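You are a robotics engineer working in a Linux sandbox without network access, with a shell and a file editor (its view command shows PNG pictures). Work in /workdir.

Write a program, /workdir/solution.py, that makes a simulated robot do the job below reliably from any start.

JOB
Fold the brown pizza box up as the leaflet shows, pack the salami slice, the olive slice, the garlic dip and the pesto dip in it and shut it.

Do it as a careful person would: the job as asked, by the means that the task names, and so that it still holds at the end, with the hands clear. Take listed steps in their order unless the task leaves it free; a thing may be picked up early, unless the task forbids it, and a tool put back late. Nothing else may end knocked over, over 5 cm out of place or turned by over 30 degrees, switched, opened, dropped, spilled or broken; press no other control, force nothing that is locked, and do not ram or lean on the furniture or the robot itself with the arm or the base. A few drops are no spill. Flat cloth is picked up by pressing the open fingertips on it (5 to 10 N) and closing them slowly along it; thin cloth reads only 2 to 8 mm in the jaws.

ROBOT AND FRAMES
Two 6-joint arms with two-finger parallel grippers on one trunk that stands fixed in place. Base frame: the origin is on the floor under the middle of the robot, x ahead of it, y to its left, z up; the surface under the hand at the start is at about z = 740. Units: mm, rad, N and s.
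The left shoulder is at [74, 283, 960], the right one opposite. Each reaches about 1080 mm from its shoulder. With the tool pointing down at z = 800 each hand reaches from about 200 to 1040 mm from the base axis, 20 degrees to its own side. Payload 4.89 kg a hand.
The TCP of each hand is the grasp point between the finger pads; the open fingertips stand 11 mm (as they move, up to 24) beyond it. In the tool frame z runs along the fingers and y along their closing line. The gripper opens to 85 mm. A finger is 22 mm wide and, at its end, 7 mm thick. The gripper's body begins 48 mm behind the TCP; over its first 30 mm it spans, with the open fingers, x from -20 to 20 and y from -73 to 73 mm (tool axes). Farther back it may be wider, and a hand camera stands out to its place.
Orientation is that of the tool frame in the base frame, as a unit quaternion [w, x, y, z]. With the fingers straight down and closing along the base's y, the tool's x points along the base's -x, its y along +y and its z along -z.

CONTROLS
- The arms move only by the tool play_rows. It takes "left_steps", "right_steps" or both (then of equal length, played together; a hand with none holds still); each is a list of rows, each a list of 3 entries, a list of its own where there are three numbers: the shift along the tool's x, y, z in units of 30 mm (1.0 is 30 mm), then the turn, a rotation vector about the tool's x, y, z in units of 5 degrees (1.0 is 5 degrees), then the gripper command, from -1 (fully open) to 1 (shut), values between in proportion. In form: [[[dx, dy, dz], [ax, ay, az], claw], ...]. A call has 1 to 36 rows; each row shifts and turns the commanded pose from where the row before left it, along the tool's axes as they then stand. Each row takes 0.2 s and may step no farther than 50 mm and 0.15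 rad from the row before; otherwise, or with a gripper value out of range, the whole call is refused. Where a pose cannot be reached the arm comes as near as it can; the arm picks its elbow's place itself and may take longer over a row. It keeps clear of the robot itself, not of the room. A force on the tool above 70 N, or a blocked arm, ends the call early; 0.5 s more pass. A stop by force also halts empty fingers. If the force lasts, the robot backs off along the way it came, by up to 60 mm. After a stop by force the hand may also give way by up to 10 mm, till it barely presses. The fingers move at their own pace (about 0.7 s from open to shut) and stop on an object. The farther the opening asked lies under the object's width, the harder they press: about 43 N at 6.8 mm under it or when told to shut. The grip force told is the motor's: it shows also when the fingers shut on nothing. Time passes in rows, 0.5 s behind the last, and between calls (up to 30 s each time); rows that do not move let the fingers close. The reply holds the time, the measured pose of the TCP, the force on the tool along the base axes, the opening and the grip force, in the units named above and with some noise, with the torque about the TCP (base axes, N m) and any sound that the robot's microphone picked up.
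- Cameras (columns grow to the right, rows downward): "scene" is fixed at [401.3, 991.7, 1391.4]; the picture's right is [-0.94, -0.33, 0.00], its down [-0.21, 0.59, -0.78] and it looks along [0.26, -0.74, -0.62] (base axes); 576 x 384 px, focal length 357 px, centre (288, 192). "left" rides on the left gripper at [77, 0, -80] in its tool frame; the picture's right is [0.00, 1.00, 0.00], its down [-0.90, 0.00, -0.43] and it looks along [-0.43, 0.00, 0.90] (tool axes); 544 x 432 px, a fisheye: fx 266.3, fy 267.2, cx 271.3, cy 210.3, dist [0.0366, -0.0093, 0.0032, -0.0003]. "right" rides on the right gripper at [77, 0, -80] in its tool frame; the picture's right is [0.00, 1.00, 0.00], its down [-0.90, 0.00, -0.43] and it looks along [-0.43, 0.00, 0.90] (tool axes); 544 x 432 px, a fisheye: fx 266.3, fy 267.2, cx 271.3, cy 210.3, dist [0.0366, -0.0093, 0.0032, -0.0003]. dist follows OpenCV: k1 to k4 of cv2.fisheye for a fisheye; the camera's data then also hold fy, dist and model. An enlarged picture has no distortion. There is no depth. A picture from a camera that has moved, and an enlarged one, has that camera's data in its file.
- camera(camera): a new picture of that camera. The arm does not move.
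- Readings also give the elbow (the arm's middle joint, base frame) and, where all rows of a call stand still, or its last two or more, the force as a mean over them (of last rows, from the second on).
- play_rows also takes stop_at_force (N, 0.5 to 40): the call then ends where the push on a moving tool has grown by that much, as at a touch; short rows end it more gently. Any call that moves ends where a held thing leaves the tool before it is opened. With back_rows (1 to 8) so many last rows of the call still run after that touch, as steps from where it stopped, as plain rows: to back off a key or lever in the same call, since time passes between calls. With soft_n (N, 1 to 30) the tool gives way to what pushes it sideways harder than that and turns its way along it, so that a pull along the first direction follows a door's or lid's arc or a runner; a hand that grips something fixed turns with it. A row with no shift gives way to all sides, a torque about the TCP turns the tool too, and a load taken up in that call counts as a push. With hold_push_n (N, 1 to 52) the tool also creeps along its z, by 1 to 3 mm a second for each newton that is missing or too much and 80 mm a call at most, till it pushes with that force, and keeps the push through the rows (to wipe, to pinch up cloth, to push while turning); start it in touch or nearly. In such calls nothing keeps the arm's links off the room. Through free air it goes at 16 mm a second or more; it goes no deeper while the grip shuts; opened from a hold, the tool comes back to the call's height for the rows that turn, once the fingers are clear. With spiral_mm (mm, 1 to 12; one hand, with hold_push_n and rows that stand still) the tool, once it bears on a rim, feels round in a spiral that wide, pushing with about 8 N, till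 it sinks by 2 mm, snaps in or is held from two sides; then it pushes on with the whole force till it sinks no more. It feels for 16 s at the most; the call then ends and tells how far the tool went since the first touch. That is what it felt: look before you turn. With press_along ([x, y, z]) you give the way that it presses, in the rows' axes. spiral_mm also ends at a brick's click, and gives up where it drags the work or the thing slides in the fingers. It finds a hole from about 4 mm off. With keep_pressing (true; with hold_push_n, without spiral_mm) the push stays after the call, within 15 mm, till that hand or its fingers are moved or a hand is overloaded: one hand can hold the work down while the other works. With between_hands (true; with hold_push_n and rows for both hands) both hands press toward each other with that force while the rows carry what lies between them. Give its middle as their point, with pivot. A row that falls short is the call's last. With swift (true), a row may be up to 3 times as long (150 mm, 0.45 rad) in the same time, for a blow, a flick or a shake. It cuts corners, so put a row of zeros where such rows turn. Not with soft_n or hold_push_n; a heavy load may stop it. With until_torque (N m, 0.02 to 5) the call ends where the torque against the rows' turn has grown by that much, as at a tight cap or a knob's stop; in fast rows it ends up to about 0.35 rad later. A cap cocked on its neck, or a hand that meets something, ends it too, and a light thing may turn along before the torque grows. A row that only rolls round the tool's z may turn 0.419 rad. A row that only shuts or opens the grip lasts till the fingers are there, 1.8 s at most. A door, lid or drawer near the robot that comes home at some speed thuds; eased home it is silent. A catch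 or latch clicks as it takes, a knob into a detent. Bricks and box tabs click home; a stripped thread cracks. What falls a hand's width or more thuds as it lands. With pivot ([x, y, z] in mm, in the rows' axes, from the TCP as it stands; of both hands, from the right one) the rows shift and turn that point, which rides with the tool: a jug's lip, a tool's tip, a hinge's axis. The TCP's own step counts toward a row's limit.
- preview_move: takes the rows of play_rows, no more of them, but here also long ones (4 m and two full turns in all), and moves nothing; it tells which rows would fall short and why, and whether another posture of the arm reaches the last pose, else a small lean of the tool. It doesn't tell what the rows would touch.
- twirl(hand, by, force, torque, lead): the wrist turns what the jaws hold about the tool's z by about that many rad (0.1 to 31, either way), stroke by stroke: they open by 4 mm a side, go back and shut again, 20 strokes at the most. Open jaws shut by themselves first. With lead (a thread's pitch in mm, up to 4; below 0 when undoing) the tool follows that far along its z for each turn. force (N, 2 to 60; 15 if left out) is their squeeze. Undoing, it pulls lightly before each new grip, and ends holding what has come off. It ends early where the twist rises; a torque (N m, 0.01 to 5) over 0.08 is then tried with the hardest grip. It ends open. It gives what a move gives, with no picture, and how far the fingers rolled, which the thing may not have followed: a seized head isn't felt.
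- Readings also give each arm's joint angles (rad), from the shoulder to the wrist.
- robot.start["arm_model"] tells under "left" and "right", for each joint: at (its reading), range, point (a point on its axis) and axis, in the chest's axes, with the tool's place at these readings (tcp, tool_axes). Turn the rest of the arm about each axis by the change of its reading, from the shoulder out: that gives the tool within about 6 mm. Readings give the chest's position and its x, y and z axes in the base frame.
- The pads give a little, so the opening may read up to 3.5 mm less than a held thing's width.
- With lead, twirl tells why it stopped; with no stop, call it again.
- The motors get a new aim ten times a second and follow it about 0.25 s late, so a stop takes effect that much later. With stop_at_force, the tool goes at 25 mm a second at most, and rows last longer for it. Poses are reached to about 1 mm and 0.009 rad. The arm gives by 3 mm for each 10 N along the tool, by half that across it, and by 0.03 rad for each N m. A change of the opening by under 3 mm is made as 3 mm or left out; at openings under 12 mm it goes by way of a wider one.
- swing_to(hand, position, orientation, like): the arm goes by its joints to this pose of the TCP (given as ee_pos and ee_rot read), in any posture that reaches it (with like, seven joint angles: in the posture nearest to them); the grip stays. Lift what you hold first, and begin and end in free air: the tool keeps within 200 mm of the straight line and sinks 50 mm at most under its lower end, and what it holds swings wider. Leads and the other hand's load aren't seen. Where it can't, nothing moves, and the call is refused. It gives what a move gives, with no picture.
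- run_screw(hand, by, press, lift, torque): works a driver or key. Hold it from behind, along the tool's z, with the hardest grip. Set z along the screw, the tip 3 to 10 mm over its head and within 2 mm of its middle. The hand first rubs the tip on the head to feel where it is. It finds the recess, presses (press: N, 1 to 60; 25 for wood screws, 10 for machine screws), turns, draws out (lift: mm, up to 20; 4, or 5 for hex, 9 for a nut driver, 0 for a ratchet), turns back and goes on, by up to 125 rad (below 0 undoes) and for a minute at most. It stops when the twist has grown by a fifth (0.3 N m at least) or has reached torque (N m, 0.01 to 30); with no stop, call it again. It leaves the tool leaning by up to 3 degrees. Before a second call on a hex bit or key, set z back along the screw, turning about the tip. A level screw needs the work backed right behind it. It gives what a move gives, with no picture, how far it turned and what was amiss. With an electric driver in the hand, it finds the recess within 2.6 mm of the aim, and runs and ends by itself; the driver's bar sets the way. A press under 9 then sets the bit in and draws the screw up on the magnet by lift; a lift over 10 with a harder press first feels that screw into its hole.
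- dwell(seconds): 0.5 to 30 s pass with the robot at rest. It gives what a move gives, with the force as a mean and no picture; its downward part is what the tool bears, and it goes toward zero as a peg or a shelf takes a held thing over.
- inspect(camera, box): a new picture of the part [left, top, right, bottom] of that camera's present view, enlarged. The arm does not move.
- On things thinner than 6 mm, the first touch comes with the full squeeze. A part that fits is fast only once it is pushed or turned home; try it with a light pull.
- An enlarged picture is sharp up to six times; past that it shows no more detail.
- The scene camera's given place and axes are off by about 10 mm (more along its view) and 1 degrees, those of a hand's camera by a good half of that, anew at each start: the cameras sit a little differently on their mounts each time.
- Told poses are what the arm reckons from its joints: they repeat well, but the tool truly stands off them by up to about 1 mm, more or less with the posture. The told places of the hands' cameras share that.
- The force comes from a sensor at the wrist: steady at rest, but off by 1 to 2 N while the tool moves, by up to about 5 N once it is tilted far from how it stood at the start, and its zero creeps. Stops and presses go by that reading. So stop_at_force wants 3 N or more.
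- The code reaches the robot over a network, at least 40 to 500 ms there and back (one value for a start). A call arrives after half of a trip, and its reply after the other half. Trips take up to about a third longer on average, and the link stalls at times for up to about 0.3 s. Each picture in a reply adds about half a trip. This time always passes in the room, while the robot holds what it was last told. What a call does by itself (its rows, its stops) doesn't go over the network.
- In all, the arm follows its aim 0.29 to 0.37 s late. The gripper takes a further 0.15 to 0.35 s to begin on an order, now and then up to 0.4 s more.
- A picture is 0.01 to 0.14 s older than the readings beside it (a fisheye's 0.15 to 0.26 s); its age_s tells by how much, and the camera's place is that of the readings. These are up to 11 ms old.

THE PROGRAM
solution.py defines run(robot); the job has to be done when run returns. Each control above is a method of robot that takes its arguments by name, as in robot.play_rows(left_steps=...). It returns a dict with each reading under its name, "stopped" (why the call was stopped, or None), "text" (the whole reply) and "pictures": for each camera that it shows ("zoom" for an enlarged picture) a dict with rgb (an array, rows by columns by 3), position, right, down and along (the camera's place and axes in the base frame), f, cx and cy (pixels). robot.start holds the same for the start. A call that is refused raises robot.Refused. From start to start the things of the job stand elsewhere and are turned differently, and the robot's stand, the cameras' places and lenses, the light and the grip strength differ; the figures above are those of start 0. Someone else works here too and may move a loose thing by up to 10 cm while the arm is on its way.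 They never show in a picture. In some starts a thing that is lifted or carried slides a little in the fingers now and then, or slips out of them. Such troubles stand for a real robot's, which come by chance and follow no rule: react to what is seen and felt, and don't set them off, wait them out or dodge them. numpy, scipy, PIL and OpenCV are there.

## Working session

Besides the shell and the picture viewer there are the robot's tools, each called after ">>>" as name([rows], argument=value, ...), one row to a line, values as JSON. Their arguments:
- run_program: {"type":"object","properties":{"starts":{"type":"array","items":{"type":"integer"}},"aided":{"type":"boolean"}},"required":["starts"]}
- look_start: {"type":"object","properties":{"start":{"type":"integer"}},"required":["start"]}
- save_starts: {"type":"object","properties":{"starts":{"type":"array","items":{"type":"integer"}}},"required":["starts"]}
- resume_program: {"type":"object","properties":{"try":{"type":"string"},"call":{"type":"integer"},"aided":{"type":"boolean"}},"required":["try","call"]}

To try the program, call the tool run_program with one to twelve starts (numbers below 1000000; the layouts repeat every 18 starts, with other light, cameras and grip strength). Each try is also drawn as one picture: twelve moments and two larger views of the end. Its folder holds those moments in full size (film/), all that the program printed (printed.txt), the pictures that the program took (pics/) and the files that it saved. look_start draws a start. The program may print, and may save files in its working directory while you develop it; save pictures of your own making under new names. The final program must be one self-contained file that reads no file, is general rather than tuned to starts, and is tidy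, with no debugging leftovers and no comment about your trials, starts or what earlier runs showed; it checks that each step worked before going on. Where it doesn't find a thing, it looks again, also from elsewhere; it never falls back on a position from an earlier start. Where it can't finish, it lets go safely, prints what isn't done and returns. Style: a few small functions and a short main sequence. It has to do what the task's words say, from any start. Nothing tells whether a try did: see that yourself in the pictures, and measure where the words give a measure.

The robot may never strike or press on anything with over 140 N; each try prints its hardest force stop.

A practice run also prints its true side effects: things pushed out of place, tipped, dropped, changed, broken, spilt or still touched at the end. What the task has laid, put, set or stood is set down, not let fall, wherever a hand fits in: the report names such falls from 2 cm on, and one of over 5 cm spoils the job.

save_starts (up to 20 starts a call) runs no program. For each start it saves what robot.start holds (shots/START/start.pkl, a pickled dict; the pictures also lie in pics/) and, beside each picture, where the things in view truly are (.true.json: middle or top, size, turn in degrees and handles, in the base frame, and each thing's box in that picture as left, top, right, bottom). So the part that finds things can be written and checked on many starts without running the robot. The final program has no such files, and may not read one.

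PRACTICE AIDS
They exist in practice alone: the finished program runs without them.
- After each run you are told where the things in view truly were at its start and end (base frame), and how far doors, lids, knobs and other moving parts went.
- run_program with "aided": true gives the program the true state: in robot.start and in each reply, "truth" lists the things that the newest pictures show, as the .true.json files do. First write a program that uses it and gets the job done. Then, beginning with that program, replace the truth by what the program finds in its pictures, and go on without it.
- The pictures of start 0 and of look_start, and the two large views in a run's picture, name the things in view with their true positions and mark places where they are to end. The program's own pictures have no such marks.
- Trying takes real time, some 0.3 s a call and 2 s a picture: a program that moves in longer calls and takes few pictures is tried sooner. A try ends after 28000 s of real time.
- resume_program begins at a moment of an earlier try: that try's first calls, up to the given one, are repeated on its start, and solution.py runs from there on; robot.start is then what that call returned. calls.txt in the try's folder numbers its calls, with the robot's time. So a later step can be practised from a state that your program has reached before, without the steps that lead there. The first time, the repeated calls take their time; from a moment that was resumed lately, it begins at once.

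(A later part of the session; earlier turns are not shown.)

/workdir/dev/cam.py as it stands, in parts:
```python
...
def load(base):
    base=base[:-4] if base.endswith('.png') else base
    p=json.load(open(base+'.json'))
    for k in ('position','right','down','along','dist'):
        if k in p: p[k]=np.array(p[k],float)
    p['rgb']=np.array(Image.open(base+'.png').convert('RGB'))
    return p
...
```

```bash
cd /workdir; wc dev/lib2.py; cat dev/lib2.py
```

```text
  438  1354 25606 dev/lib2.py
import numpy as np, cv2
from scipy.spatial.transform import Rotation as Rot
np.set_printoptions(precision=1,suppress=True,linewidth=200)
def quat_R(q): return Rot.from_quat([q[1],q[2],q[3],q[0]]).as_matrix()
DOWN=np.diag([-1.,1,-1])
def Rx(d): return Rot.from_euler('x',d,degrees=True).as_matrix()
def Ry(d): return Rot.from_euler('y',d,degrees=True).as_matrix()
def Rz(d): return Rot.from_euler('z',d,degrees=True).as_matrix()
def V(*a): return np.array(a,float)
def sind(a): return np.sin(np.radians(a))
def cosd(a): return np.cos(np.radians(a))
def G(mm): return float(np.clip(1-mm/42.5,-1,1))
SH={'left side':'LS','right side':'RS','left front ear':'LFE','right front ear':'RFE','left back ear':'LBE','right back ear':'RBE','front wall':'FW','wall top':'WT','inner wall':'IW','back wall':'BW','lid':'LID','left lid wing':'LW','right lid wing':'RW','lid flap':'FL'}
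HANDS=('left','right')
class Bot:
    def __init__(s,robot,o=None,yaw=0):
        s.r=robot; s.last=robot.start
        s.grip={h:(1. if robot.start[h+'_opening']<2 else G(robot.start[h+'_opening'])) for h in HANDS}
        s.o=np.zeros(3) if o is None else np.array(o,float); s.B=Rz(yaw); s.n=0
        s.cmd={h:s.wpose(h) for h in HANDS}
    def wpose(s,h): return np.array(s.last[h+'_ee_pos'],float),quat_R(s.last[h+'_ee_rot'])
    def meas(s,h):
        p,R=s.wpose(h); return s.B.T@(p-s.o), s.B.T@R
    def pose(s,h):
        p,R=s.cmd[h]; return s.B.T@(p-s.o), s.B.T@R
    def rows(s,h,way,step,turn=0.13,blend=False):
        p0,R0=s.pose(h); rows=[]; poses=[]
        for w in way:
            p,R=np.array(w[0],float),w[1]; g0=s.grip[h]
            if len(w)>2: s.grip[h]=w[2]
            rv=Rot.from_matrix(R0.T@R).as_rotvec()
            n=int(max(1,np.ceil(np.linalg.norm(p-p0)/step),np.ceil(np.linalg.norm(rv)/turn)))
            for i in range(n):
                Ri=R0@Rot.from_rotvec(rv*i/n).as_matrix()
                g=g0+(s.grip[h]-g0)*(i+1)/n if blend else s.grip[h]
                rows.append([(Ri.T@(p-p0)/n/30).tolist(),(np.degrees(rv)/n/5).tolist(),g])
                poses.append((s.o+s.B@(p0+(p-p0)*(i+1)/n),s.B@R0@Rot.from_rotvec(rv*(i+1)/n).as_matrix()))
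            p0,R0=p,R
        return rows,poses
    def path(s,h,way,step=40,say='',turn=0.13,blend=False,**kw):
        import re
        rows,poses=s.rows(h,way,step,turn,blend)
        for i in range(0,len(rows),36):
            s.last=s.r.play_rows(**{h+'_steps':rows[i:i+36]},**kw); s.n+=1
            s.cmd[h]=poses[min(i+35,len(rows)-1)]
            if 'out of reach' in s.last['text']: s.cmd[h]=s.wpose(h)
            if s.last['stopped']: s.cmd={k:s.wpose(k) for k in HANDS}
            s.show(h,say)
            if 'passed its limit' in s.last['text']: raise SystemExit('force stop')
            m=re.search(r'stopped in row (\d+).*held thing left',s.last['text'])
            if m:
                k=i+int(m[1])-1
                return s.path(h,[(s.B.T@(p-s.o),s.B.T@R,r[2]) for (p,R),r in zip(poses[k:],rows[k:])],step=45,say=say,turn=0.145,**kw)
            if s.last['stopped']: break
        return s.last
    def both(s,L,Rr,say='',**kw):
        a,pa=s.rows('left',L,1e9,1e9); c,pc=s.rows('right',Rr,1e9,1e9)
        s.last=s.r.play_rows(left_steps=a,right_steps=c,**kw); s.n+=1
        s.cmd={'left':pa[-1],'right':pc[-1]}
        if s.last['stopped']: s.sync('left'); s.sync('right')
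        s.show('left',say); return s.last
    def move(s,h,p,R,grip=None,**kw):
        if grip is not None: s.grip[h]=grip
        return s.path(h,[(p,R)],**kw)
    def shift(s,h,d,**kw):
        p,R=s.pose(h); return s.move(h,p+d,R,**kw)
    def still(s,h,n=3,say='',grip=None,**kw):
        if grip is not None: s.grip[h]=grip
        s.last=s.r.play_rows(**{h+'_steps':[[[0,0,0],[0,0,0],s.grip[h]]]*n},**kw); s.n+=1; s.show(h,say); return s.last
    def sync(s,h): s.cmd[h]=s.wpose(h)
    def force(s,h): return s.B.T@np.array(s.last[h+'_contact_force'])
    def show(s,h,say=''):
        o='left' if h=='right' else 'right'
        L=s.last
        extra=[l for l in L['text'].split('\n') if not l.startswith(('time','left_','right_','chest','left joints','right joints'))]
        e=' '.join(extra)
        if 'by as much as was asked' in e: e='TOUCH'
        f=lambda v:'('+' '.join(f'{x:.1f}' for x in v)+')'
        if say or e: print(s.n,say,h[0],f(s.meas(h)[0]),'d',f(s.meas(h)[0]-s.pose(h)[0]),'F',f(s.force(h)),'op',L[h+'_opening'],'|',f(s.force(o)),e[:200])
    def truth(s,cam='scene',box=None):
        r=s.r.camera(camera=cam) if box is None else s.r.inspect(camera=cam,box=box); s.n+=1
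        out=[]
        for t in r.get('truth',[]):
            n=t['name'].replace('brown pizza box','').strip()
            if n in SH and abs(t['now'])>1.5: out.append(f"{SH[n]}={t['now']:.0f}")
            if n=='': out.append('@%.0f,%.0f'%tuple((s.B.T@(np.array(t['centre'])-s.o))[:2]+[0,2]))
        print(s.n,'  T',' '.join(sorted(out))); return r
def proj(pic,P):
    d=np.asarray(P,float)-pic['position']
    x,y,z=d@pic['right'],d@pic['down'],d@pic['along']
    if pic.get('model')=='fisheye':
        r=np.hypot(x,y)+1e-9; th=np.arctan2(r,z); k=pic['dist']
        t=th*(1+k[0]*th**2+k[1]*th**4+k[2]*th**6+k[3]*th**8)
        return np.stack([pic['cx']+pic['f']*t*x/r,pic['cy']+pic['fy']*t*y/r],-1)
    return np.stack([pic['cx']+pic['f']*x/z,pic['cy']+pic['f']*y/z],-1)
def ext(w): return -32.3+np.sqrt(57**2-(w/2-5.2)**2)
def hold(b,h,x,y,w=50,n=45,lean=25):
    s=1 if h=='left' else -1
    R=Rx(-lean*s)@Rz(-90*s)@DOWN
    p=V(x,y,3)-R@V(0,0,ext(w))
    b.move(h,p+[0,0,75],R,grip=G(w))
    b.move(h,p+[0,0,9],R)
    b.shift(h,[0,0,-20],stop_at_force=5,say='touch')
    b.still(h,n=5,hold_push_n=n,keep_pressing=True,press_along=(R.T@V(0,0,-1)).tolist())
def locate(b,r):
    T={t['name'].replace('brown pizza box','').strip():t for t in r['truth']}
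    if '' in T:
        M={'':(0,0),'front wall':(0,-96.5),'back wall':(0,96.5),'left side':(-91.5,-0.5),'right side':(91.5,-0.5)}
        yaw=T['']['yaw']
        if 'lid' in T and abs(T.get('back wall',{'now':0})['now'])<3: M['lid']=(0,146.5)
        if 'lid flap' in T and abs(T.get('back wall',{'now':0})['now'])<3: M['lid flap']=(0,329.5)
        A=np.array([M[k] for k in M if k in T],float); P=np.array([T[k].get('pivot',T[k]['centre'])[:2] for k in M if k in T])
        if len(A)>2:
            a=(A-A.mean(0))@[1,1j]; p=(P-P.mean(0))@[1,1j]; yaw=np.degrees(np.angle((p*a.conj()).sum()))
        b.B=Rz(yaw); b.o=V(*(P.mean(0)-b.B[:2,:2]@A.mean(0)),740)
        print('   at',b.o,round(yaw,2))

def wait(b,t,h='left'):
    b.last=b.r.dwell(seconds=t); b.n+=1; b.show(h,'dwell')
def release(b,h,up=110):
    b.sync(h); b.shift(h,[0,0,40],say='release'); b.sync(h); b.shift(h,[0,0,up-40])
def park(b,h):
    s=1 if h=='left' else -1
    p,R=b.pose(h); b.path(h,[(V(p[0],p[1],max(p[2],170)),R),(V(-80,230*s,200),R)])
def drag(b,to,yaw):
    Rs={'left':Rz(-90)@DOWN,'right':Rz(10)@Ry(-25)@DOWN}
    P={'left':V(-30,200,3),'right':V(-60,-130,3)}
    for h in HANDS:
        P[h]=P[h]-Rs[h]@V(0,0,24.4)
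        b.move(h,P[h]+[0,0,80],Rs[h],grip=1); b.move(h,P[h]+[0,0,10],Rs[h])
        b.shift(h,[0,0,-20],stop_at_force=4,say='touch')
    P={h:b.pose(h)[0]-[0,0,4] for h in HANDS}
    d=b.B.T@(V(*to,740)-b.o); a=yaw-np.degrees(np.arctan2(b.B[1,0],b.B[0,0]))
    ways={h:[(Rz(a*t)@P[h]+d*t,Rz(a*t)@Rs[h]) for t in np.r_[0,0,np.linspace(0,1,14)]] for h in HANDS}
    b.both(ways['left'],ways['right'],say='drag')
    b.both(*[[(ways[h][-1][0]+[0,0,z],ways[h][-1][1]) for z in (10,40,80,120)] for h in HANDS],say='up')
def side(b,s,Y=15):
    RR=Ry(4*s)@Rz(-90)@DOWN
    off=Ry(4*s)@V(42.5*s,0,-11)
    def tip(a,r): return V(s*(91.5+r*cosd(a)),Y,r*sind(a))-off
    b.move('left',tip(0,53)+[0,0,80],RR,grip=-1)
    b.move('left',tip(0,53)+[0,0,7],RR)
    b.shift('left',[0,0,-9],stop_at_force=3,say='touch')
    z=b.pose('left')[0][2]-1.5
    way=[(V(tip(0,r)[0],Y,z),RR) for r in (49,46,43,42.5)]
    way+=[(tip(a,np.interp(a,[0,30,60,90],[42.5,42.5,42,40])),RR) for a in (3,7,12,18,25,32,40,50,60,70,80,90,100,110,120,130,140,147)]
    b.path('left',way,say='up')
    wait(b,12)
    b.path('left',[(tip(a,41),RR) for a in (130,110,90,70)]+[(tip(70,41)+[0,0,60],RR)],say='off')
def ear(b,h,sx,sy,lean=0,top=142,z=10,r=42,R=None):
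    hinge=V(sx*92.5,sy*93.3,0)
    if R is None: R=Rx(-sy*lean)@DOWN
    def at(a):
        n=V(sx*cosd(a),sy*sind(a),0); c=hinge+r*V(-sx*sind(a),sy*cosd(a),0)
        rad=abs(n@R[:,0])*11+abs(n@R[:,1])*7+1.5
        return c+n*rad+[0,0,z]-R@V(0,0,24.4),R
    p,R=at(-22)
    b.move(h,p+[0,0,65],R,grip=1); b.move(h,p,R)
    b.path(h,[at(a) for a in np.arange(-10,31,10)],say='ear30')
    b.truth('left' if h=='right' else 'right')
    b.path(h,[at(a) for a in np.r_[np.arange(40,top,10),top]],say='ear')
    b.truth('left' if h=='right' else 'right')
    wait(b,12,h)
    p,R=at(60)
    b.path(h,[at(a) for a in np.arange(top-15,55,-15)]+[(p+[0,0,70],R)])
def inner(b,h='right'):
    way=touch_edge(b,h,-200.5)
    def arc(a,c=-148):
        r=np.interp(a,[30,90,150],[47,40,38]); return outer(c-r*cosd(a),r*sind(a)+np.interp(a,[90,150],[0,5]),4,85)
    b.path(h,way+[arc(a) for a in (3,7,12,18,25,32,40,50,60,70,80,90,105,120,135,150,160)],say='160')
    wait(b,10,h)
    b.path(h,[arc(a) for a in (140,120,100,80)]+[outer(-165,40,4,85)],say='off'); b.truth('right')
def lift_end(b,h,sy,edge,R0,X=0,pre=3,end=90):
    """edge-lift of a plate hinged at Y=sy*96.5"""
    r0=edge-96.5
    def pose(a,r,t):
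        R=Rx(-sy*t)@R0
        return V(X,sy*(96.5+r*cosd(a)),r*sind(a))-Rx(-sy*t)@V(0,42.5*sy,-11),R
    p,R=pose(0,r0+5,4)
    b.move(h,p+[0,0,80],R,grip=-1); b.move(h,p+[0,0,7],R)
    b.shift(h,[0,0,-9],stop_at_force=3,say='touch')
    z=b.pose(h)[0][2]-1.5
    way=[(V(X,pose(0,r0+d,4)[0][1],z),R) for d in (1,-1,-pre)]
    A=np.degrees(np.array([2,5,10,16,24])/r0); A=np.r_[A,np.linspace(A[-1],end,12)[1:]]
    way+=[pose(a,r0-np.interp(a,[0,35,90],[pre,pre,12]),np.interp(a,[30,90],[4,12])) for a in A]
    b.path(h,way,say='lift')
    return pose
def outer(Y,z,t,w,X=0,lean=0,sy=-1):
    """pose with the inner tip edge of the outer finger at (X,Y,z); tilt t outward"""
    R=Rx(-sy*t)@Ry(-lean)@DOWN
    return V(X,Y,z)-Rx(-sy*t)@V(0,sy*w/2,0)-R@V(0,0,ext(w)),R,G(w)

def mid(Y,z,t,w,X=0,lean=0,sy=-1):
    R=Rx(-sy*t)@Ry(-lean)@DOWN
    return V(X,Y,z)-R@V(0,0,ext(max(w,3))),R,G(w)
def touch_edge(b,h,Y,sy=-1,X=0):
    p,R,g=outer(Y+sy*5.5,0,4,85,sy=sy,X=X)
    b.move(h,p+[0,0,80],R,grip=-1); b.move(h,p+[0,0,7],R)
    b.shift(h,[0,0,-9],stop_at_force=3,say='touch')
    dz=b.pose(h)[0][2]-1.5-p[2]
    return [outer(Y+sy*d,dz,4,85,sy=sy,X=X) for d in (0.5,-2.5,-5,-5.5)]
def about(axis,deg): return Rot.from_rotvec(np.radians(deg)*np.asarray(axis,float)).as_matrix()
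def axes(x,z): return np.column_stack([x,np.cross(z,x),z])
def ear_pose(sx,sy,a,lean,side=87,d=40,zt=22,flip=1):
    S=Ry(sx*(90-side))
    u=V(-sx*sind(a),sy*cosd(a),0); up=V(0,0,1)
    z=-(up*cosd(lean)+u*sind(lean)); x=-(u*cosd(lean)-up*sind(lean))*flip
    tip=V(0,sy*93.3,zt)+u*(d-(35-zt)*sind(lean))
    return V(sx*91.5,0,1.5)+S@(tip-z*24.4),S@axes(x,z)

def corner(b,h='right'):
    way=touch_edge(b,h,-155)
    def arc(a):
        r=np.interp(a,[40,90],[53,40]); t=np.interp(a,[30,90],[4,30])
        return outer(-96.5-r*cosd(a)-np.interp(a,[40,90],[0,2]),r*sind(a),t,85)
    b.path(h,way+[arc(a) for a in (3,7,12,18,25,32,40,50,60,70,80,90)],say='90'); b.truth('left')
def walltop(b,a0,h='right',full=True):
    way=touch_edge(b,h,-200.5)
    def arc(a):
        r=104-np.interp(a,[3,8,17,25],[5.5,4.5,4,4.5]); t=np.interp(a,[1.5,5,12,25],[4,12,26,30])
        return -96.5-r*cosd(a),r*sind(a)-0.5,t
    way+=[outer(*arc(a),85) for a in (1.5,3,5,8,11,14,17,20,23) if a<=a0]
    b.path(h,way,say='a0',turn=0.07); b.truth('left')
    Y,z,t=arc(a0)
    for d in (3,6,12):
        b.path(h,[outer(Y+d,z+d*.15,t,85)],step=1.5,say=f'in {d}'); b.truth('left')
    def top(a): return outer(-146.5-42*cosd(a),42*sind(a)+np.interp(a,[90,150],[0,5]),np.interp(a,[70,110],[t,4]),85)
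    b.path(h,[top(a) for a in (70,80,90)],say='90'); b.truth('left')
    if full:
        b.path(h,[top(a) for a in (105,120,135,150)],say='150'); b.truth('left')
        wait(b,10,h)
        b.path(h,[top(a) for a in (130,110,95)]+[outer(-160,40,4,85)],say='off'); b.truth('right')
def front(b,h='right'):
    way=touch_edge(b,h,-200.5)
    def arc(a):
        r=104-np.interp(a,[3,8,17,25,35,45,60],[5.5,4.5,4,6,12,20,24]); t=np.interp(a,[1.5,5,12,20,45,90],[4,12,30,45,45,30])
        return outer(-96.5-r*cosd(a),r*sind(a)-0.5,t,85)
    b.path(h,way+[arc(a) for a in (1.5,3,5,8,11,14,17,20)],say='20',turn=0.07); b.truth('left')
    for A in ((22.5,25),(28,31),(35,40),(45,52,60),(70,80,88)):
        b.path(h,[arc(a) for a in A],say=f'{A[-1]}',turn=0.07); b.truth('left')
    def top(a): return outer(-96.5+38*sind(a)-2*cosd(a),51.5+38*cosd(a)+2*sind(a),30,85)
    for A in ((0,10,20),(30,45),(60,72)):
        b.path(h,[top(a) for a in A],say=f'top {A[-1]}'); b.truth('left')
    wait(b,10,h)
    b.path(h,[top(45),top(10),outer(-125,95,30,85),outer(-135,115,40,85)],say='off'); b.truth('left')
def front2(b,h='right'):
    way=touch_edge(b,h,-200.5)
    def arc(a):
        r=104-np.interp(a,[3,8,17,25,35,45,60],[5.5,4.5,4,6,12,20,24]); t=np.interp(a,[1.5,5,12,20,45,90],[4,12,30,45,45,30])
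        return outer(-96.5-r*cosd(a),r*sind(a)-0.5,t,85)
    b.path(h,way+[arc(a) for a in (1.5,3,5,8,11,14,17,20,22.5,25,28,31,35,40,45,52,60,70,80,88,97)],say='up',turn=0.07); b.truth('left')
    wait(b,8,h)
    b.path(h,[arc(80),arc(60),outer(-160,105,35,85)],say='off'); b.truth('left')
def inner_tip(Y,z,t,w): return outer(Y-w*cosd(t),z-w*sind(t),t,w)
def roll(b,h='right'):
    b.path(h,[inner_tip(-162,125,35,34),inner_tip(-162,85,35,34)],say='ready')
    b.path(h,[inner_tip(-82,88,35,34)],step=10,say='in'); b.truth('left')
    for w in (inner_tip(-76,72,35,34),inner_tip(-72,55,35,34),outer(-99.5,36,15,28),outer(-99.5,27,0,24),outer(-99.5,13,0,23)):
        b.path(h,[w],step=3,turn=0.05,blend=True,say='roll'); b.truth('left')
def front3(b,h='right'):
    way=touch_edge(b,h,-200.5)
    def arc(a):
        r=104-np.interp(a,[3,8,17,25],[5.5,4.5,4,6]); t=np.interp(a,[1.5,5,12,20],[4,12,30,45])
        return outer(-96.5-r*cosd(a),r*sind(a)-0.5,t,85)
    way+=[arc(a) for a in (1.5,3,5,8,11,14,17,20,22.5,25)]
    way+=[outer(Y,z,t,85) for Y,z,t in ((-180,43,45),(-174,45,45),(-166,46,45),(-156,46,45),(-144,46,42),(-130,45,38),(-115,44,34),(-104,42,30),(-97.5,42,30))]
    b.path(h,way,say='up',turn=0.07); b.truth('left')
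    wait(b,10,h)
    b.path(h,[outer(-125,42,30,85),outer(-165,75,30,85),outer(-200,95,35,85)],say='off'); b.truth('left')
def roll(b,h='right'):
    b.path(h,[inner_tip(-170,125,35,45),inner_tip(-170,78,35,45)],say='ready')
    b.path(h,[inner_tip(-120,80,55,45),inner_tip(-79,76,60,45)],step=8,say='in'); b.truth('left')
    for w in (outer(-100,36,45,37),outer(-100,36,27,31),outer(-100,35,4,27),outer(-99.5,26,0,24),outer(-99.5,13,0,23)):
        b.path(h,[w],step=3,turn=0.05,blend=True,say='roll'); b.truth('left')
def walltop(b,h='right'):
    way=touch_edge(b,h,-200.5)
    def arc(a):
        r=104-np.interp(a,[3,8,17,25],[5.5,4.5,4,6]); t=np.interp(a,[1.5,5,12,20],[4,12,30,45])
        return outer(-96.5-r*cosd(a),r*sind(a)-0.5,t,85)
    way+=[arc(a) for a in (1.5,3,5,8,11,14,17,20)]
    way+=[outer(Y,z,t,85) for Y,z,t in ((-187,37,45),(-183,38,45),(-178,38.5,42),(-172,39,32),(-164,40,18),(-155,41,8))]
    b.path(h,way,say='up',turn=0.07); b.truth('left')
    def top(a): return outer(-146.5-43*cosd(a),43*sind(a)+np.interp(a,[90,150],[0,3]),4,85)
    b.path(h,[top(a) for a in (90,105,120,135,150)],say='150'); b.truth('left')
    wait(b,10,h)
    b.path(h,[top(a) for a in (130,110,95)]+[outer(-162,40,4,85)],say='off'); b.truth('right')
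def corner(b,h='right'):
    way=touch_edge(b,h,-148)
    def arc(a):
        r=np.interp(a,[40,90],[46,38]); t=np.interp(a,[30,90],[4,30])
        return outer(-96.5-r*cosd(a)-np.interp(a,[40,90],[0,2]),r*sind(a),t,85)
    b.path(h,way+[arc(a) for a in (3,7,12,18,25,32,40,50,60,70,80,90)],say='90'); b.truth('left')
def roll(b,h='right'):
    for w in (outer(-99,37,38,44),outer(-99,35,22,38),outer(-99,33,6,32),outer(-99,25,0,26),outer(-99,13,0,24)):
        b.path(h,[w],step=2.5,turn=0.05,blend=True,say='roll'); b.truth('left')
def front4(b,h='right'):
    way=touch_edge(b,h,-200.5); z0=way[0][0][2]-outer(0,0,4,85)[0][2]
    def arc(a):
        r=104-np.interp(a,[3,8,17,25],[5.5,4.5,4,6]); t=np.interp(a,[1.5,5,12,20],[4,12,30,45])
        return outer(-96.5-r*cosd(a),r*sind(a)-0.5,t,85)
    way+=[arc(a) for a in (1.5,3,5,8,11,14,17,20,22.5)]
    way+=[outer(Y,z,t,85) for Y,z,t in ((-185,40.5,45),(-180,42,45),(-174,43,45),(-166,43,38),(-156,43,28),(-144,43,18),(-130,40,10))]
    b.path(h,way,say='up',turn=0.07); b.truth('left')
    way=[outer(Y,z,t,85) for Y,z,t in ((-146,35,6),(-153,20,4),(-153,z0,4),(-147,z0,4),(-143.5,z0,4),(-142.5,z0,4))]
    b.path(h,way,say='down',step=10); b.truth('left')
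    def arc(a):
        r=np.interp(a,[40,90],[46,38]); t=np.interp(a,[30,90],[4,30])
        return outer(-96.5-r*cosd(a)-np.interp(a,[40,90],[0,2]),r*sind(a),t,85)
    b.path(h,[arc(a) for a in (3,7,12,18,25,32,40,50,60,70,80,90)],say='90'); b.truth('left')
def roll(b,h='right'):
    b.path(h,[outer(-99,37,66,85)],say='tilt'); b.truth('left')
    for w in (outer(-99,37,64,45),outer(-99,36,45,37),outer(-99,36,27,31),outer(-99,35,4,27),outer(-99,26,0,24),outer(-99,13,0,23)):
        b.path(h,[w],step=2.5,turn=0.05,blend=True,say='roll'); b.truth('left')
def turn_box(b,to,yaw,h='right'):
    b.move(h,*mid(-93,80,0,36)[:2],grip=G(36)); b.path(h,[mid(-93,28,0,36)])
    b.path(h,[mid(-93,28,0,w) for w in (25,15,3,3,3)],blend=True,say='grip')
    p,R=b.pose(h)
    d=b.B.T@(V(*to,740)-b.o); a=yaw-np.degrees(np.arctan2(b.B[1,0],b.B[0,0]))
    way=[(Rz(a*t)@p+d*t,Rz(a*t)@R) for t in np.linspace(0,1,9)]
    b.path(h,way+[(*way[-1],G(36))]*4+[(way[-1][0]+[0,0,70],way[-1][1])],say='turned')
def lift_lid(b,h='left'):
    way=touch_edge(b,h,370,sy=1)[:2]
    def arc(a):
        r=273.5-np.interp(a,[1,4,8,14,30,90],[2.5,3,4,12,22,22]); t=np.interp(a,[0.5,2,5,8,30,98],[4,12,30,45,45,-3])
        return outer(96.5+r*cosd(a)+1.5*sind(a),r*sind(a)-0.5,t,85,sy=1)
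    b.path(h,way+[arc(a) for a in (0.5,1,2,3.5,5,6.5,8,11,14)],say='14',turn=0.07); b.truth('right')
    b.path(h,[arc(a) for a in np.arange(20,99,6)],say='98'); b.truth('right')
    wait(b,12,h)
    b.path(h,[arc(a) for a in (90,80,70,60,50,44)]+[outer(96.5+320*cosd(44),320*sind(44),35,85,sy=1),outer(330,330,20,85,sy=1)],say='off')
def lid_axes(beta): return V(0,cosd(beta),sind(beta)),V(0,-sind(beta),cosd(beta))
def wing(b,sx,beta,h='left',lam=25,L=292,wf=12.5):
    u,n=lid_axes(beta); X=V(sx,0,0); o=V(sx*87,96.5,1.5)+u*(L-96.5); cam=-sx
    def at(a,tip,w,back=0):
        e=X*cosd(a)+n*sind(a); z=-(u*cosd(lam)+e*sind(lam)); x=(e*cosd(lam)-u*sind(lam))*cam
        return o+tip-z*(ext(max(w,3))+back),axes(x,z),G(w)
    def fork(a,w=0,back=0): return at(a,30*(X*cosd(a)+n*sind(a)),w,back)
    def die(s,w,back=0,gap=0): return at(0,X*(10-s)+n*(w/2-1.5-gap),w,back)
    b.path(h,[fork(0,30,90),fork(0,30,40),fork(0,30)],say='ready')
    b.path(h,[fork(0,w) for w in (20,10,0,0,0)],say='grip'); b.truth('scene')
    b.path(h,[fork(a) for a in np.r_[5:121:7.5,125]],say='125'); b.truth('scene')
    wait(b,6,h)
    b.path(h,[fork(a) for a in np.r_[118:65:-7.5]]+[fork(68,25)]*3+[fork(68,25,50)],say='off'); b.truth('scene')
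    b.path(h,[die(-35,36,50,4),die(-35,36,0,4)],say='die ready')
    b.path(h,[die(0,35,0,3),die(25,32)],step=5,blend=True,say='in'); b.truth('scene')
    b.path(h,[die(25,wf)]*1,step=5,blend=True,say='pinch'); b.still(h,4); b.truth('scene')
    wait(b,12,h)
    b.path(h,[die(25,32)]*3+[die(-20,35,0,3),die(-35,36,60,4)],step=15,say='off'); b.truth(h)
def trim(b,h):
    """adopt the measured position as the commanded one (free hand)"""
    b.cmd[h]=(b.wpose(h)[0],b.cmd[h][1])
def wing(b,sx,h='left',lam=25,L=292,top=158):
    X=V(sx,0,0); cam=-sx
    def at(beta,a,tip,w,back=0,lam=lam):
        u,n=lid_axes(beta); o=V(sx*87,96.5,1.5)+u*(L-96.5)
        e=X*cosd(a)+n*sind(a); z=-(u*cosd(lam)+e*sind(lam)); x=(e*cosd(lam)-u*sind(lam))*cam
        return o+e*tip-z*(ext(max(w,3))+back),axes(x,z),G(w)
    def fork(a,w=0,back=0): return at(40,a,30,w,back)
    def die(a,r=27,extra=0,out=0,back=0):
        f=(180-a)/2
        return at(43,-f,10+out-r*cosd(f),2*r*sind(f)+3/cosd(f)+extra,back,30)
    b.path(h,[fork(0,70,90),fork(0,70,45)],say='near'); trim(b,h)
    b.path(h,[fork(0,70)]+[fork(0,w) for w in (55,40,25,10,0,0,0)],say='grip')
    b.path(h,[fork(a) for a in np.r_[5:121:7.5,125]],say='125'); b.truth('scene')
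    wait(b,6,h)
    b.path(h,[fork(a) for a in np.r_[118:65:-7.5]]+[fork(68,30)]*3+[fork(68,30,55)],say='off'); b.truth('scene')
    b.path(h,[die(67,extra=16,out=40,back=55),die(67,extra=16,out=40)],say='die ready')
    b.path(h,[die(67,extra=12,out=6),die(67)],step=6,blend=True,say='in'); b.truth('scene')
    b.path(h,[die(a) for a in np.arange(75,121,7.5)],say='120'); b.truth('scene')
    b.path(h,[die(a) for a in np.r_[127:top:7,top,top,top,top]],say='pinch'); b.truth('scene')
    wait(b,12,h)
    b.path(h,[die(a) for a in np.arange(top-10,85,-12)]+[die(90,extra=12,out=35),die(90,extra=12,out=35,back=60)],say='off'); b.truth(h)
def flap(b,h='left',top=113,beta=40,lam=35):
    u,n=lid_axes(beta); o=V(0,96.5,1.5)+u*233; X=V(-1,0,0)
    def fork(a,w=0,back=0):
        e=u*cosd(a)+n*sind(a); l=lam; z=-(e*cosd(l)+X*sind(l)); x=X*cosd(l)-e*sind(l)
        return o+e*17-z*(ext(max(w,3))+back),axes(x,z),G(w)
    b.path(h,[fork(0,70,110),fork(0,70,50)],say='near'); trim(b,h)
    b.path(h,[fork(0,70)]+[fork(0,w) for w in (55,40,25,10,0,0,0)],say='grip')
    b.path(h,[fork(a) for a in np.r_[5:top:7,top]],say='top'); b.truth('scene')
    wait(b,10,h)
    b.path(h,[fork(a) for a in np.r_[top-7:64:-7]]+[fork(65,30)]*3+[fork(65,30,70)],say='off'); b.truth(h)
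def presser(P,m,t,w):
    """left hand: inner finger's hull touches the plane through P (Y,z) with outer normal m"""
    c=V(cosd(t),-sind(t)); back=V(sind(t),cosd(t))
    d=min((x*c+y*back)@m for x,y in ((0,0),(-6.5,0),(-13,6.5)))
    q=P+m*(1.5-d)+c*w/2+back*ext(w)
    return V(0,*q),Rx(-t)@DOWN,G(w)
def rising(beta,l,t=62,w=50): return presser(V(96.5,1.5)+(50+l)*V(cosd(beta),sind(beta)),V(sind(beta),-cosd(beta)),t,w)
def vblock(psi,w=None,t=None,gap=0):
    t=min(62,psi+17) if t is None else t
    w=np.interp(psi,[16,45],[66,50]) if w is None else w
    v=V(-cosd(psi),sind(psi)); m=V(sind(psi),cosd(psi)); best=None
    for l in np.arange(34,80,.25):
        p,R,g=presser(V(96.5,51.5)+l*v,m,t,w); B=p+R@V(0,w/2,ext(w))
        if B[1]<=98+gap: return p,R,g
    return p,R,g
def fence(Y,z,lean,w=50):
    R=Rx(lean)@Rz(90)@DOWN
    return V(0,Y,z)-R@V(-11,0,ext(w)),R,G(w)
def shut(b):
    L,R='left','right'
    b.path(R,[fence(-125,120,30),fence(-110,30,30),fence(-98.5,30,30)],say='fence')
    p,Q,g=rising(26,165)
    b.path(L,[(V(0,400,300),Q,g),(p-Q[:,2]*60,Q,g)]); trim(b,L)
    b.path(L,[rising(be,np.interp(be,[50,88],[165,38])) for be in np.arange(26,89,3.1)],say='up'); b.truth('scene')
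    b.path(L,[presser(V(96.5,51.5)+36*V(-cosd(p),sind(p)),V(sind(p),cosd(p)),62,50) for p in np.arange(88,47,-4)],say='48'); b.truth('scene')
    for A in ((45,42,39,36,33,30),(27,24,21,18,16)):
        b.path(L,[vblock(p) for p in A],say=f'v{A[-1]}'); b.truth('scene')
    b.path(R,[fence(-116,61,30),fence(-108,58,18),fence(-85.5,57,10)],step=4,say='flap'); b.truth('scene')
    b.path(L,[vblock(p,t=33) for p in (14,12,10,8,6)],say='v6'); b.truth('scene')
    b.path(R,[fence(-105,62,10),fence(-130,120,10)],say='away')
    b.path(L,[vblock(p,t=33) for p in (4,2,0,-1)],say='v0'); b.truth('scene')
    b.shift(L,[0,30,40]); b.shift(L,[0,60,150]); b.truth(L); wait(b,20); b.truth(L)

def tuck(psi,fl,r=28,extra=0,back=0):
    f=(180-fl)/2; t=fl/2-psi
    R=Rx(t)@DOWN; w=2*(r*sind(f)+1.5*cosd(f))+extra
    apex=V(0,96.5-183*cosd(psi),51.5+183*sind(psi))
    return apex+R[:,2]*(r*cosd(f)-1.5*sind(f)-ext(w)-back),R,G(w)
def shut(b):
    L,R='left','right'
    b.path(R,[fence(-125,120,30),fence(-110,30,30)]); trim(b,R); b.path(R,[fence(-94,30,30)],step=4,say='fence'); b.truth('scene')
    p,Q,g=rising(26,165)
    b.path(L,[(V(0,400,300),Q,g),(p-Q[:,2]*60,Q,g)]); trim(b,L)
    b.path(L,[rising(be,np.interp(be,[50,88],[165,38])) for be in np.arange(26,89,3.1)],say='up'); b.truth('scene')
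    b.path(L,[presser(V(96.5,51.5)+36*V(-cosd(p),sind(p)),V(sind(p),cosd(p)),62,50) for p in np.arange(88,47,-4)],say='48'); b.truth('scene')
    b.path(L,[vblock(p) for p in (45,42,39,36,33,30,27,24)],say='v24'); b.truth('scene')
    b.path(R,[fence(-150,110,30),tuck(24,65,extra=14,back=70)],say='over'); b.truth('scene')
    b.path(R,[tuck(24,65,extra=14,back=10),tuck(22,65)],step=6,blend=True,say='on'); b.truth('scene')
    b.path(R,[tuck(22,f) for f in (70,75,80,85,90)],say='f90'); b.truth('scene')
    b.path(R,[tuck(22,f) for f in (95,100,105,108)],say='f108'); b.truth('scene')
    b.path(R,[tuck(p,108) for p in (20,18,16,14,12,10.5)],say='p10'); b.truth('scene')
    b.path(R,[tuck(p,f,r) for p,f,r in ((9,100,25),(7,92,20),(5,88,14))],say='p5'); b.truth('scene')
    Q=Rx(20)@DOWN
    b.shift(R,[0,0,25]); b.truth('scene')
    b.move(R,V(0,-55,85)-Q[:,2]*24.4,Q,grip=1); b.move(R,V(0,-55,54)-Q[:,2]*24.4,Q,step=4,say='press'); b.truth('scene')
    b.shift(L,[0,30,40]); b.shift(L,[0,60,150]); b.truth(L)
    b.shift(R,[0,-30,100]); b.truth(L); wait(b,20); b.truth(L)
```

```bash
cd /workdir; for r in 024 033 034 035 037 039 040 041; do echo "=== $r"; awk '/^def run/{p=1} p' runs/${r}_start12/solution.py; done; cat dev/cam.py dev/ik.py dev/mont.py
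```

```text
=== 024
def run(robot):
    b=Bot(robot); locate(b,b.truth('scene'))
    for i in range(3):
        if np.linalg.norm(b.o[:2]-[755,228])<5 and abs(b.B[1,0])<0.025: break
        drag(b,(755,228),0); locate(b,b.truth('left'))
    park(b,'left'); hold(b,'right',0,-35,w=30); locate(b,b.truth('left'))
    print('CHECK',b.n)
    side(b,-1); locate(b,b.truth('left')); side(b,1); locate(b,b.truth('left'))
    print('CHECK',b.n)
    park(b,'left'); release(b,'right'); park(b,'right')
    hold(b,'left',0,50,w=50); locate(b,b.truth('right'))
    h='right'
    ear(b,h,-1,-1)
    ear(b,h,1,-1,35); locate(b,b.truth('right'))
    print('CHECK',b.n)
    inner(b)
    print('CHECK',b.n)
=== 033
def run(robot):
    b=Bot(robot); b.grip['left']=G(50); locate(b,b.truth('right')); h='right'
    front4(b)
    roll(b)
    b.path(h,[outer(-99,17,0,13)],step=1.2,blend=True,say='pinch'); b.truth('left')
    b.path(h,[mid(-93,17,0,3)]*4,say='pinch'); b.truth('left')
    b.path(h,[mid(-93,11,0,3)],step=2,say='down'); b.truth('left')
    b.path(h,[mid(-93,13,0,40)]*4,say='open'); b.truth('left')
    print('CHECK',b.n)
=== 034
def run(robot):
    b=Bot(robot); b.grip['left']=G(50); locate(b,b.truth('right')); h='right'
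    print([k for k in b.last])
    b.path(h,[mid(-93,75,0,40)]); 
    R=Rx(5)@Rz(-90)@DOWN
    b.move(h,V(0,-93,75+24),R,grip=1); b.move(h,V(0,-92,60+24),R)
    b.shift(h,[0,0,-15],stop_at_force=4,say='touch'); b.truth('left')
    for f in (15,30,45):
        b.still(h,n=6,hold_push_n=f,say=f'press {f}'); print([l for l in b.last['text'].split('\n') if 'sound' in l or 'click' in l]); b.truth('left')
    b.sync(h); b.shift(h,[0,0,40]); b.truth('left')
    print('CHECK',b.n)
=== 035
def run(robot):
    b=Bot(robot); b.grip['left']=G(50); locate(b,b.truth('right'))
    release(b,'left'); park(b,'left')
    turn_box(b,(760,190),20); locate(b,b.truth('left'))
    hold(b,'right',0,-35,w=50); locate(b,b.truth('left'))
    print('CHECK',b.n)
    ear(b,'left',-1,1); ear(b,'left',1,1); locate(b,b.truth('left'))
    print('CHECK',b.n)
    lift_lid(b); locate(b,b.truth('left'))
    print('CHECK',b.n)
=== 037
def run(robot):
    b=Bot(robot); b.grip['right']=G(50); locate(b,b.truth('left'))
    wing(b,-1); locate(b,b.truth('left'))
    print('CHECK',b.n)
    b.path('left',[(V(0,380,260),Rx(-45)@Rz(-90)@DOWN)])
    wing(b,1); locate(b,b.truth('left'))
    print('CHECK',b.n)
=== 039
def run(robot):
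    b=Bot(robot); b.grip['right']=G(50); locate(b,b.truth('left'))
    flap(b); locate(b,b.truth('left'))
    b.path('left',[(V(0,300,330),Rx(-30)@DOWN)])
    release(b,'right'); locate(b,b.truth('left'))
    print('CHECK',b.n)
    shut(b)
=== 040
def run(robot):
    b=Bot(robot); r=b.truth('left'); h='right'
    b.B=np.eye(3); b.o=V(0,0,740)
    b.path(h,[(V(860,-150,220),Rz(0)@Ry(-15)@DOWN)]); r=b.truth(h)
    T={t['name']:t for t in r['truth']}
    box=V(764.3,191.4,0); B=Rz(20.4)
    def tool(az,lean): return Rz(az)@Ry(-lean)@DOWN
    for n,place,W,lean,zt in (('salami slice',(-28,-35),50,15,4.5),('olive slice',(-28,38),50,15,4.5),('garlic dip',(54,-35),44,18,12),('pesto dip',(54,38),44,24,12)):
        t=T[n]; c=V(*t['centre'][:2],10)
        az=(t['yaw']+180)%180 if W==50 else 20
        R=tool(az,lean); mid_z=9 if W==50 else 24
        def at(c,R,up=0,w=W): 
            z=R[:,2]; return c+[0,0,mid_z+up]+z*((mid_z-zt)/-z[2]-ext(W)),R,G(w)
        b.path(h,[at(c,R,90,W+16)]); trim(b,h)
        if n=='salami slice':
            b.path(h,[(c+[0,0,60],tool(az,0),1)]); b.still(h,4); b.shift(h,[0,0,-30],stop_at_force=3,say='top of slice'); b.path(h,[at(c,R,60,W+16)])
        b.path(h,[at(c,R,30,W+16),at(c,R,0,W+16)],say='down')
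        for w in (W+4,W-1):
            b.still(h,4,grip=G(w)); print('   ask',w,'op',b.last['right_opening'],'force',b.last['right_grasp_force'])
        b.path(h,[at(c,R,20,w),at(c,R,58,w)],say='lifted'); print('   op',b.last['right_opening'],'force',b.last['right_grasp_force'])
        b.truth(h)
        c2=box+B@V(*place,3); R2=tool(20.4,lean)
        b.path(h,[at(c2,R2,65,w),at(c2,R2,8,w)],say='over')
        b.path(h,[at(c2,R2,-1,w)],stop_at_force=3,say='set')
        b.still(h,4,grip=G(W+7)); b.sync(h); b.shift(h,[0,0,90]); 
        r=b.truth(h)
        print([(t['name'],np.round(B.T@(np.array(t['centre'])-box)),t['yaw'],t['tilt']) for t in r['truth'] if t['name']==n])
    b.path(h,[(box+[-20,-20,200],tool(20,25),-1)]); b.truth(h)
=== 041
def run(robot):
    b=Bot(robot); h='right'
    b.B=np.eye(3); b.o=V(0,0,740)
    b.path(h,[(V(860,-150,220),Rz(0)@Ry(-15)@DOWN)]); r=b.r.camera(camera=h)
    T={t['name']:t for t in r['truth']}
    def tool(az,lean): return Rz(az)@Ry(-lean)@DOWN
    for n,W,lean,zt,D in (('salami slice',50,15,4.5,(1,1.5,2,2.5)),('olive slice',50,15,4.5,(2,3,4,5,7,20)),('garlic dip',44,18,12,(1.5,2,2.5,3,4)),('pesto dip',44,24,12,(2,3,5,7,20))):
        t=T[n]; c=V(*t['centre'][:2],10)
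        az=(t['yaw']+180)%180 if W==50 else 20
        R=tool(az,lean); mid_z=9 if W==50 else 24
        def at(c,R,up=0,w=W): 
            z=R[:,2]; return c+[0,0,mid_z+up]+z*((mid_z-zt)/-z[2]-ext(W)),R,G(w)
        b.path(h,[at(c,R,70,W+16)]); trim(b,h)
        b.path(h,[at(c,R,30,W+16),at(c,R,0,W+16)])
        o=[]
        for d in D:
            b.still(h,3,grip=G(W+6)); b.still(h,5,grip=G(W-d)); o.append((d,b.last['right_opening'],b.last['right_grasp_force']))
        print(n,o)
        b.still(h,4,grip=G(W+12)); b.shift(h,[0,0,70])
    b.truth(h)
import numpy as np, cv2, json
from PIL import Image
def load(base):
    base=base[:-4] if base.endswith('.png') else base
    p=json.load(open(base+'.json'))
    for k in ('position','right','down','along','dist'):
        if k in p: p[k]=np.array(p[k],float)
    p['rgb']=np.array(Image.open(base+'.png').convert('RGB'))
    return p
def proj(pic,P):
    d=np.asarray(P,float)-pic['position']
    x,y,z=d@pic['right'],d@pic['down'],d@pic['along']
    if pic.get('model')=='fisheye':
        r=np.hypot(x,y)+1e-9; th=np.arctan2(r,z); k=pic['dist']
        t=th*(1+k[0]*th**2+k[1]*th**4+k[2]*th**6+k[3]*th**8)
        return np.stack([pic['cx']+pic['f']*t*x/r,pic['cy']+pic['fy']*t*y/r],-1)
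    return np.stack([pic['cx']+pic['f']*x/z,pic['cy']+pic['f']*y/z],-1)
def plan(pic,o,u,v,nu,nv):
    U,V=np.meshgrid(np.arange(nu),np.arange(nv))
    P=np.asarray(o)+U[...,None]*np.asarray(u)+V[...,None]*np.asarray(v)
    m=proj(pic,P).astype(np.float32)
    return cv2.remap(pic['rgb'],m[...,0],m[...,1],cv2.INTER_CUBIC)
import numpy as np, pickle
from scipy.spatial.transform import Rotation as Rot
M=pickle.load(open('/workdir/shots/0/start.pkl','rb'))['arm_model']
IDX=[0,1,3,4,5,6]
def fk(h,q):
    m=M[h]; R=np.eye(3); t=np.zeros(3); ax=[];pt=[]
    for i,j in enumerate(IDX):
        a=np.array(m['axis'][j]); a/=np.linalg.norm(a); p=np.array(m['point'][j])+[0,0,960]
        ax.append(R@a); pt.append(R@p+t)
        Rj=Rot.from_rotvec(a*(q[i]-m['at'][j])).as_matrix()
        t=R@(p-Rj@p)+t; R=R@Rj
    return R@(np.array(m['tcp'])+[0,0,960])+t, R@np.array(m['tool_axes']).T, np.array(ax), np.array(pt)
def ik(h,p,R,q=None):
    m=M[h]; q=np.array([m['at'][j] for j in IDX]) if q is None else q.copy()
    lo,hi=np.array([m['range'][j] for j in IDX]).T
    for it in range(200):
        pp,RR,ax,pt=fk(h,q)
        e=np.r_[p-pp,300*Rot.from_matrix(R@RR.T).as_rotvec()]
        if np.linalg.norm(e)<0.05: break
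        J=np.vstack([np.cross(ax,pp-pt).T,300*ax.T])
        dq=np.linalg.solve(J.T@J+100*np.eye(6),J.T@e); dq*=min(1,0.2/np.abs(dq).max())
        q=np.clip(q+dq,lo,hi)
    return q,np.linalg.norm(e)
import sys
from PIL import Image
def mont(out,files,cols,scale=1.0):
    ims=[Image.open(f).convert('RGB') for f in files]
    ims=[i.resize((int(i.width*scale),int(i.height*scale)),Image.LANCZOS) for i in ims]
    w=max(i.width for i in ims);h=max(i.height for i in ims)
    rows=(len(ims)+cols-1)//cols
    M=Image.new('RGB',(w*cols,h*rows))
    for k,i in enumerate(ims): M.paste(i,((k%cols)*w,(k//cols)*h))
    M.save(out)
if __name__=='__main__': mont(sys.argv[1],sys.argv[4:],int(sys.argv[2]),float(sys.argv[3]))
```

View /workdir/start0/pics/000_scene.png

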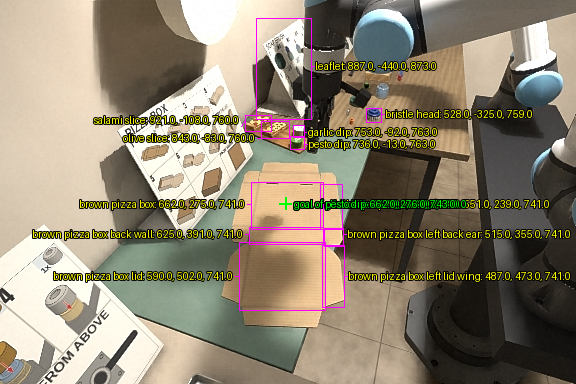

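```bash
cd /workdir; ls shots/0 shots/0/pics; python3 -c "
import json
for t in json.load(open('shots/0/pics/000_scene.true.json')): print(t)
" | cut -c1-420; cat shots/0/pics/000_left.json; ls runs/039_start12 runs/039_start12/pics | head -60
```

```text
shots/0:
pics
start.pkl

shots/0/pics:
000_left.json
000_left.png
000_left.true.json
000_right.json
000_right.png
000_right.true.json
000_scene.json
000_scene.png
000_scene.true.json
time_s
things
{"position": [494.7, 337.7, 1084.0], "right": [-0.0006, 1.0, -0.0008], "down": [0.9018, 0.0008, 0.4322], "along": [0.4322, -0.0004, -0.9018], "f": 266.3, "cx": 271.3, "cy": 210.3, "fy": 267.2, "dist": [0.0366, -0.0093, 0.0032, -0.0003], "model": "fisheye", "age_s": 0.249}runs/039_start12:
calls.txt
film
film.png
pics
printed.txt
solution.py

runs/039_start12/pics:
237_left.json
237_left.png
238_left.json
238_left.png
242_scene.json
242_scene.png
245_left.json
245_left.png
246_left.json
246_left.png
251_left.json
251_left.png
254_scene.json
254_scene.png
257_scene.json
257_scene.png
259_scene.json
259_scene.png
261_scene.json
261_scene.png
263_scene.json
263_scene.png
265_scene.json
265_scene.png
267_scene.json
267_scene.png
269_scene.json
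269_scene.png
271_scene.json
271_scene.png
273_scene.json
273_scene.png
275_scene.json
275_scene.png
278_scene.json
278_scene.png
281_left.json
281_left.png
283_left.json
283_left.png
285_left.json
285_left.png
```

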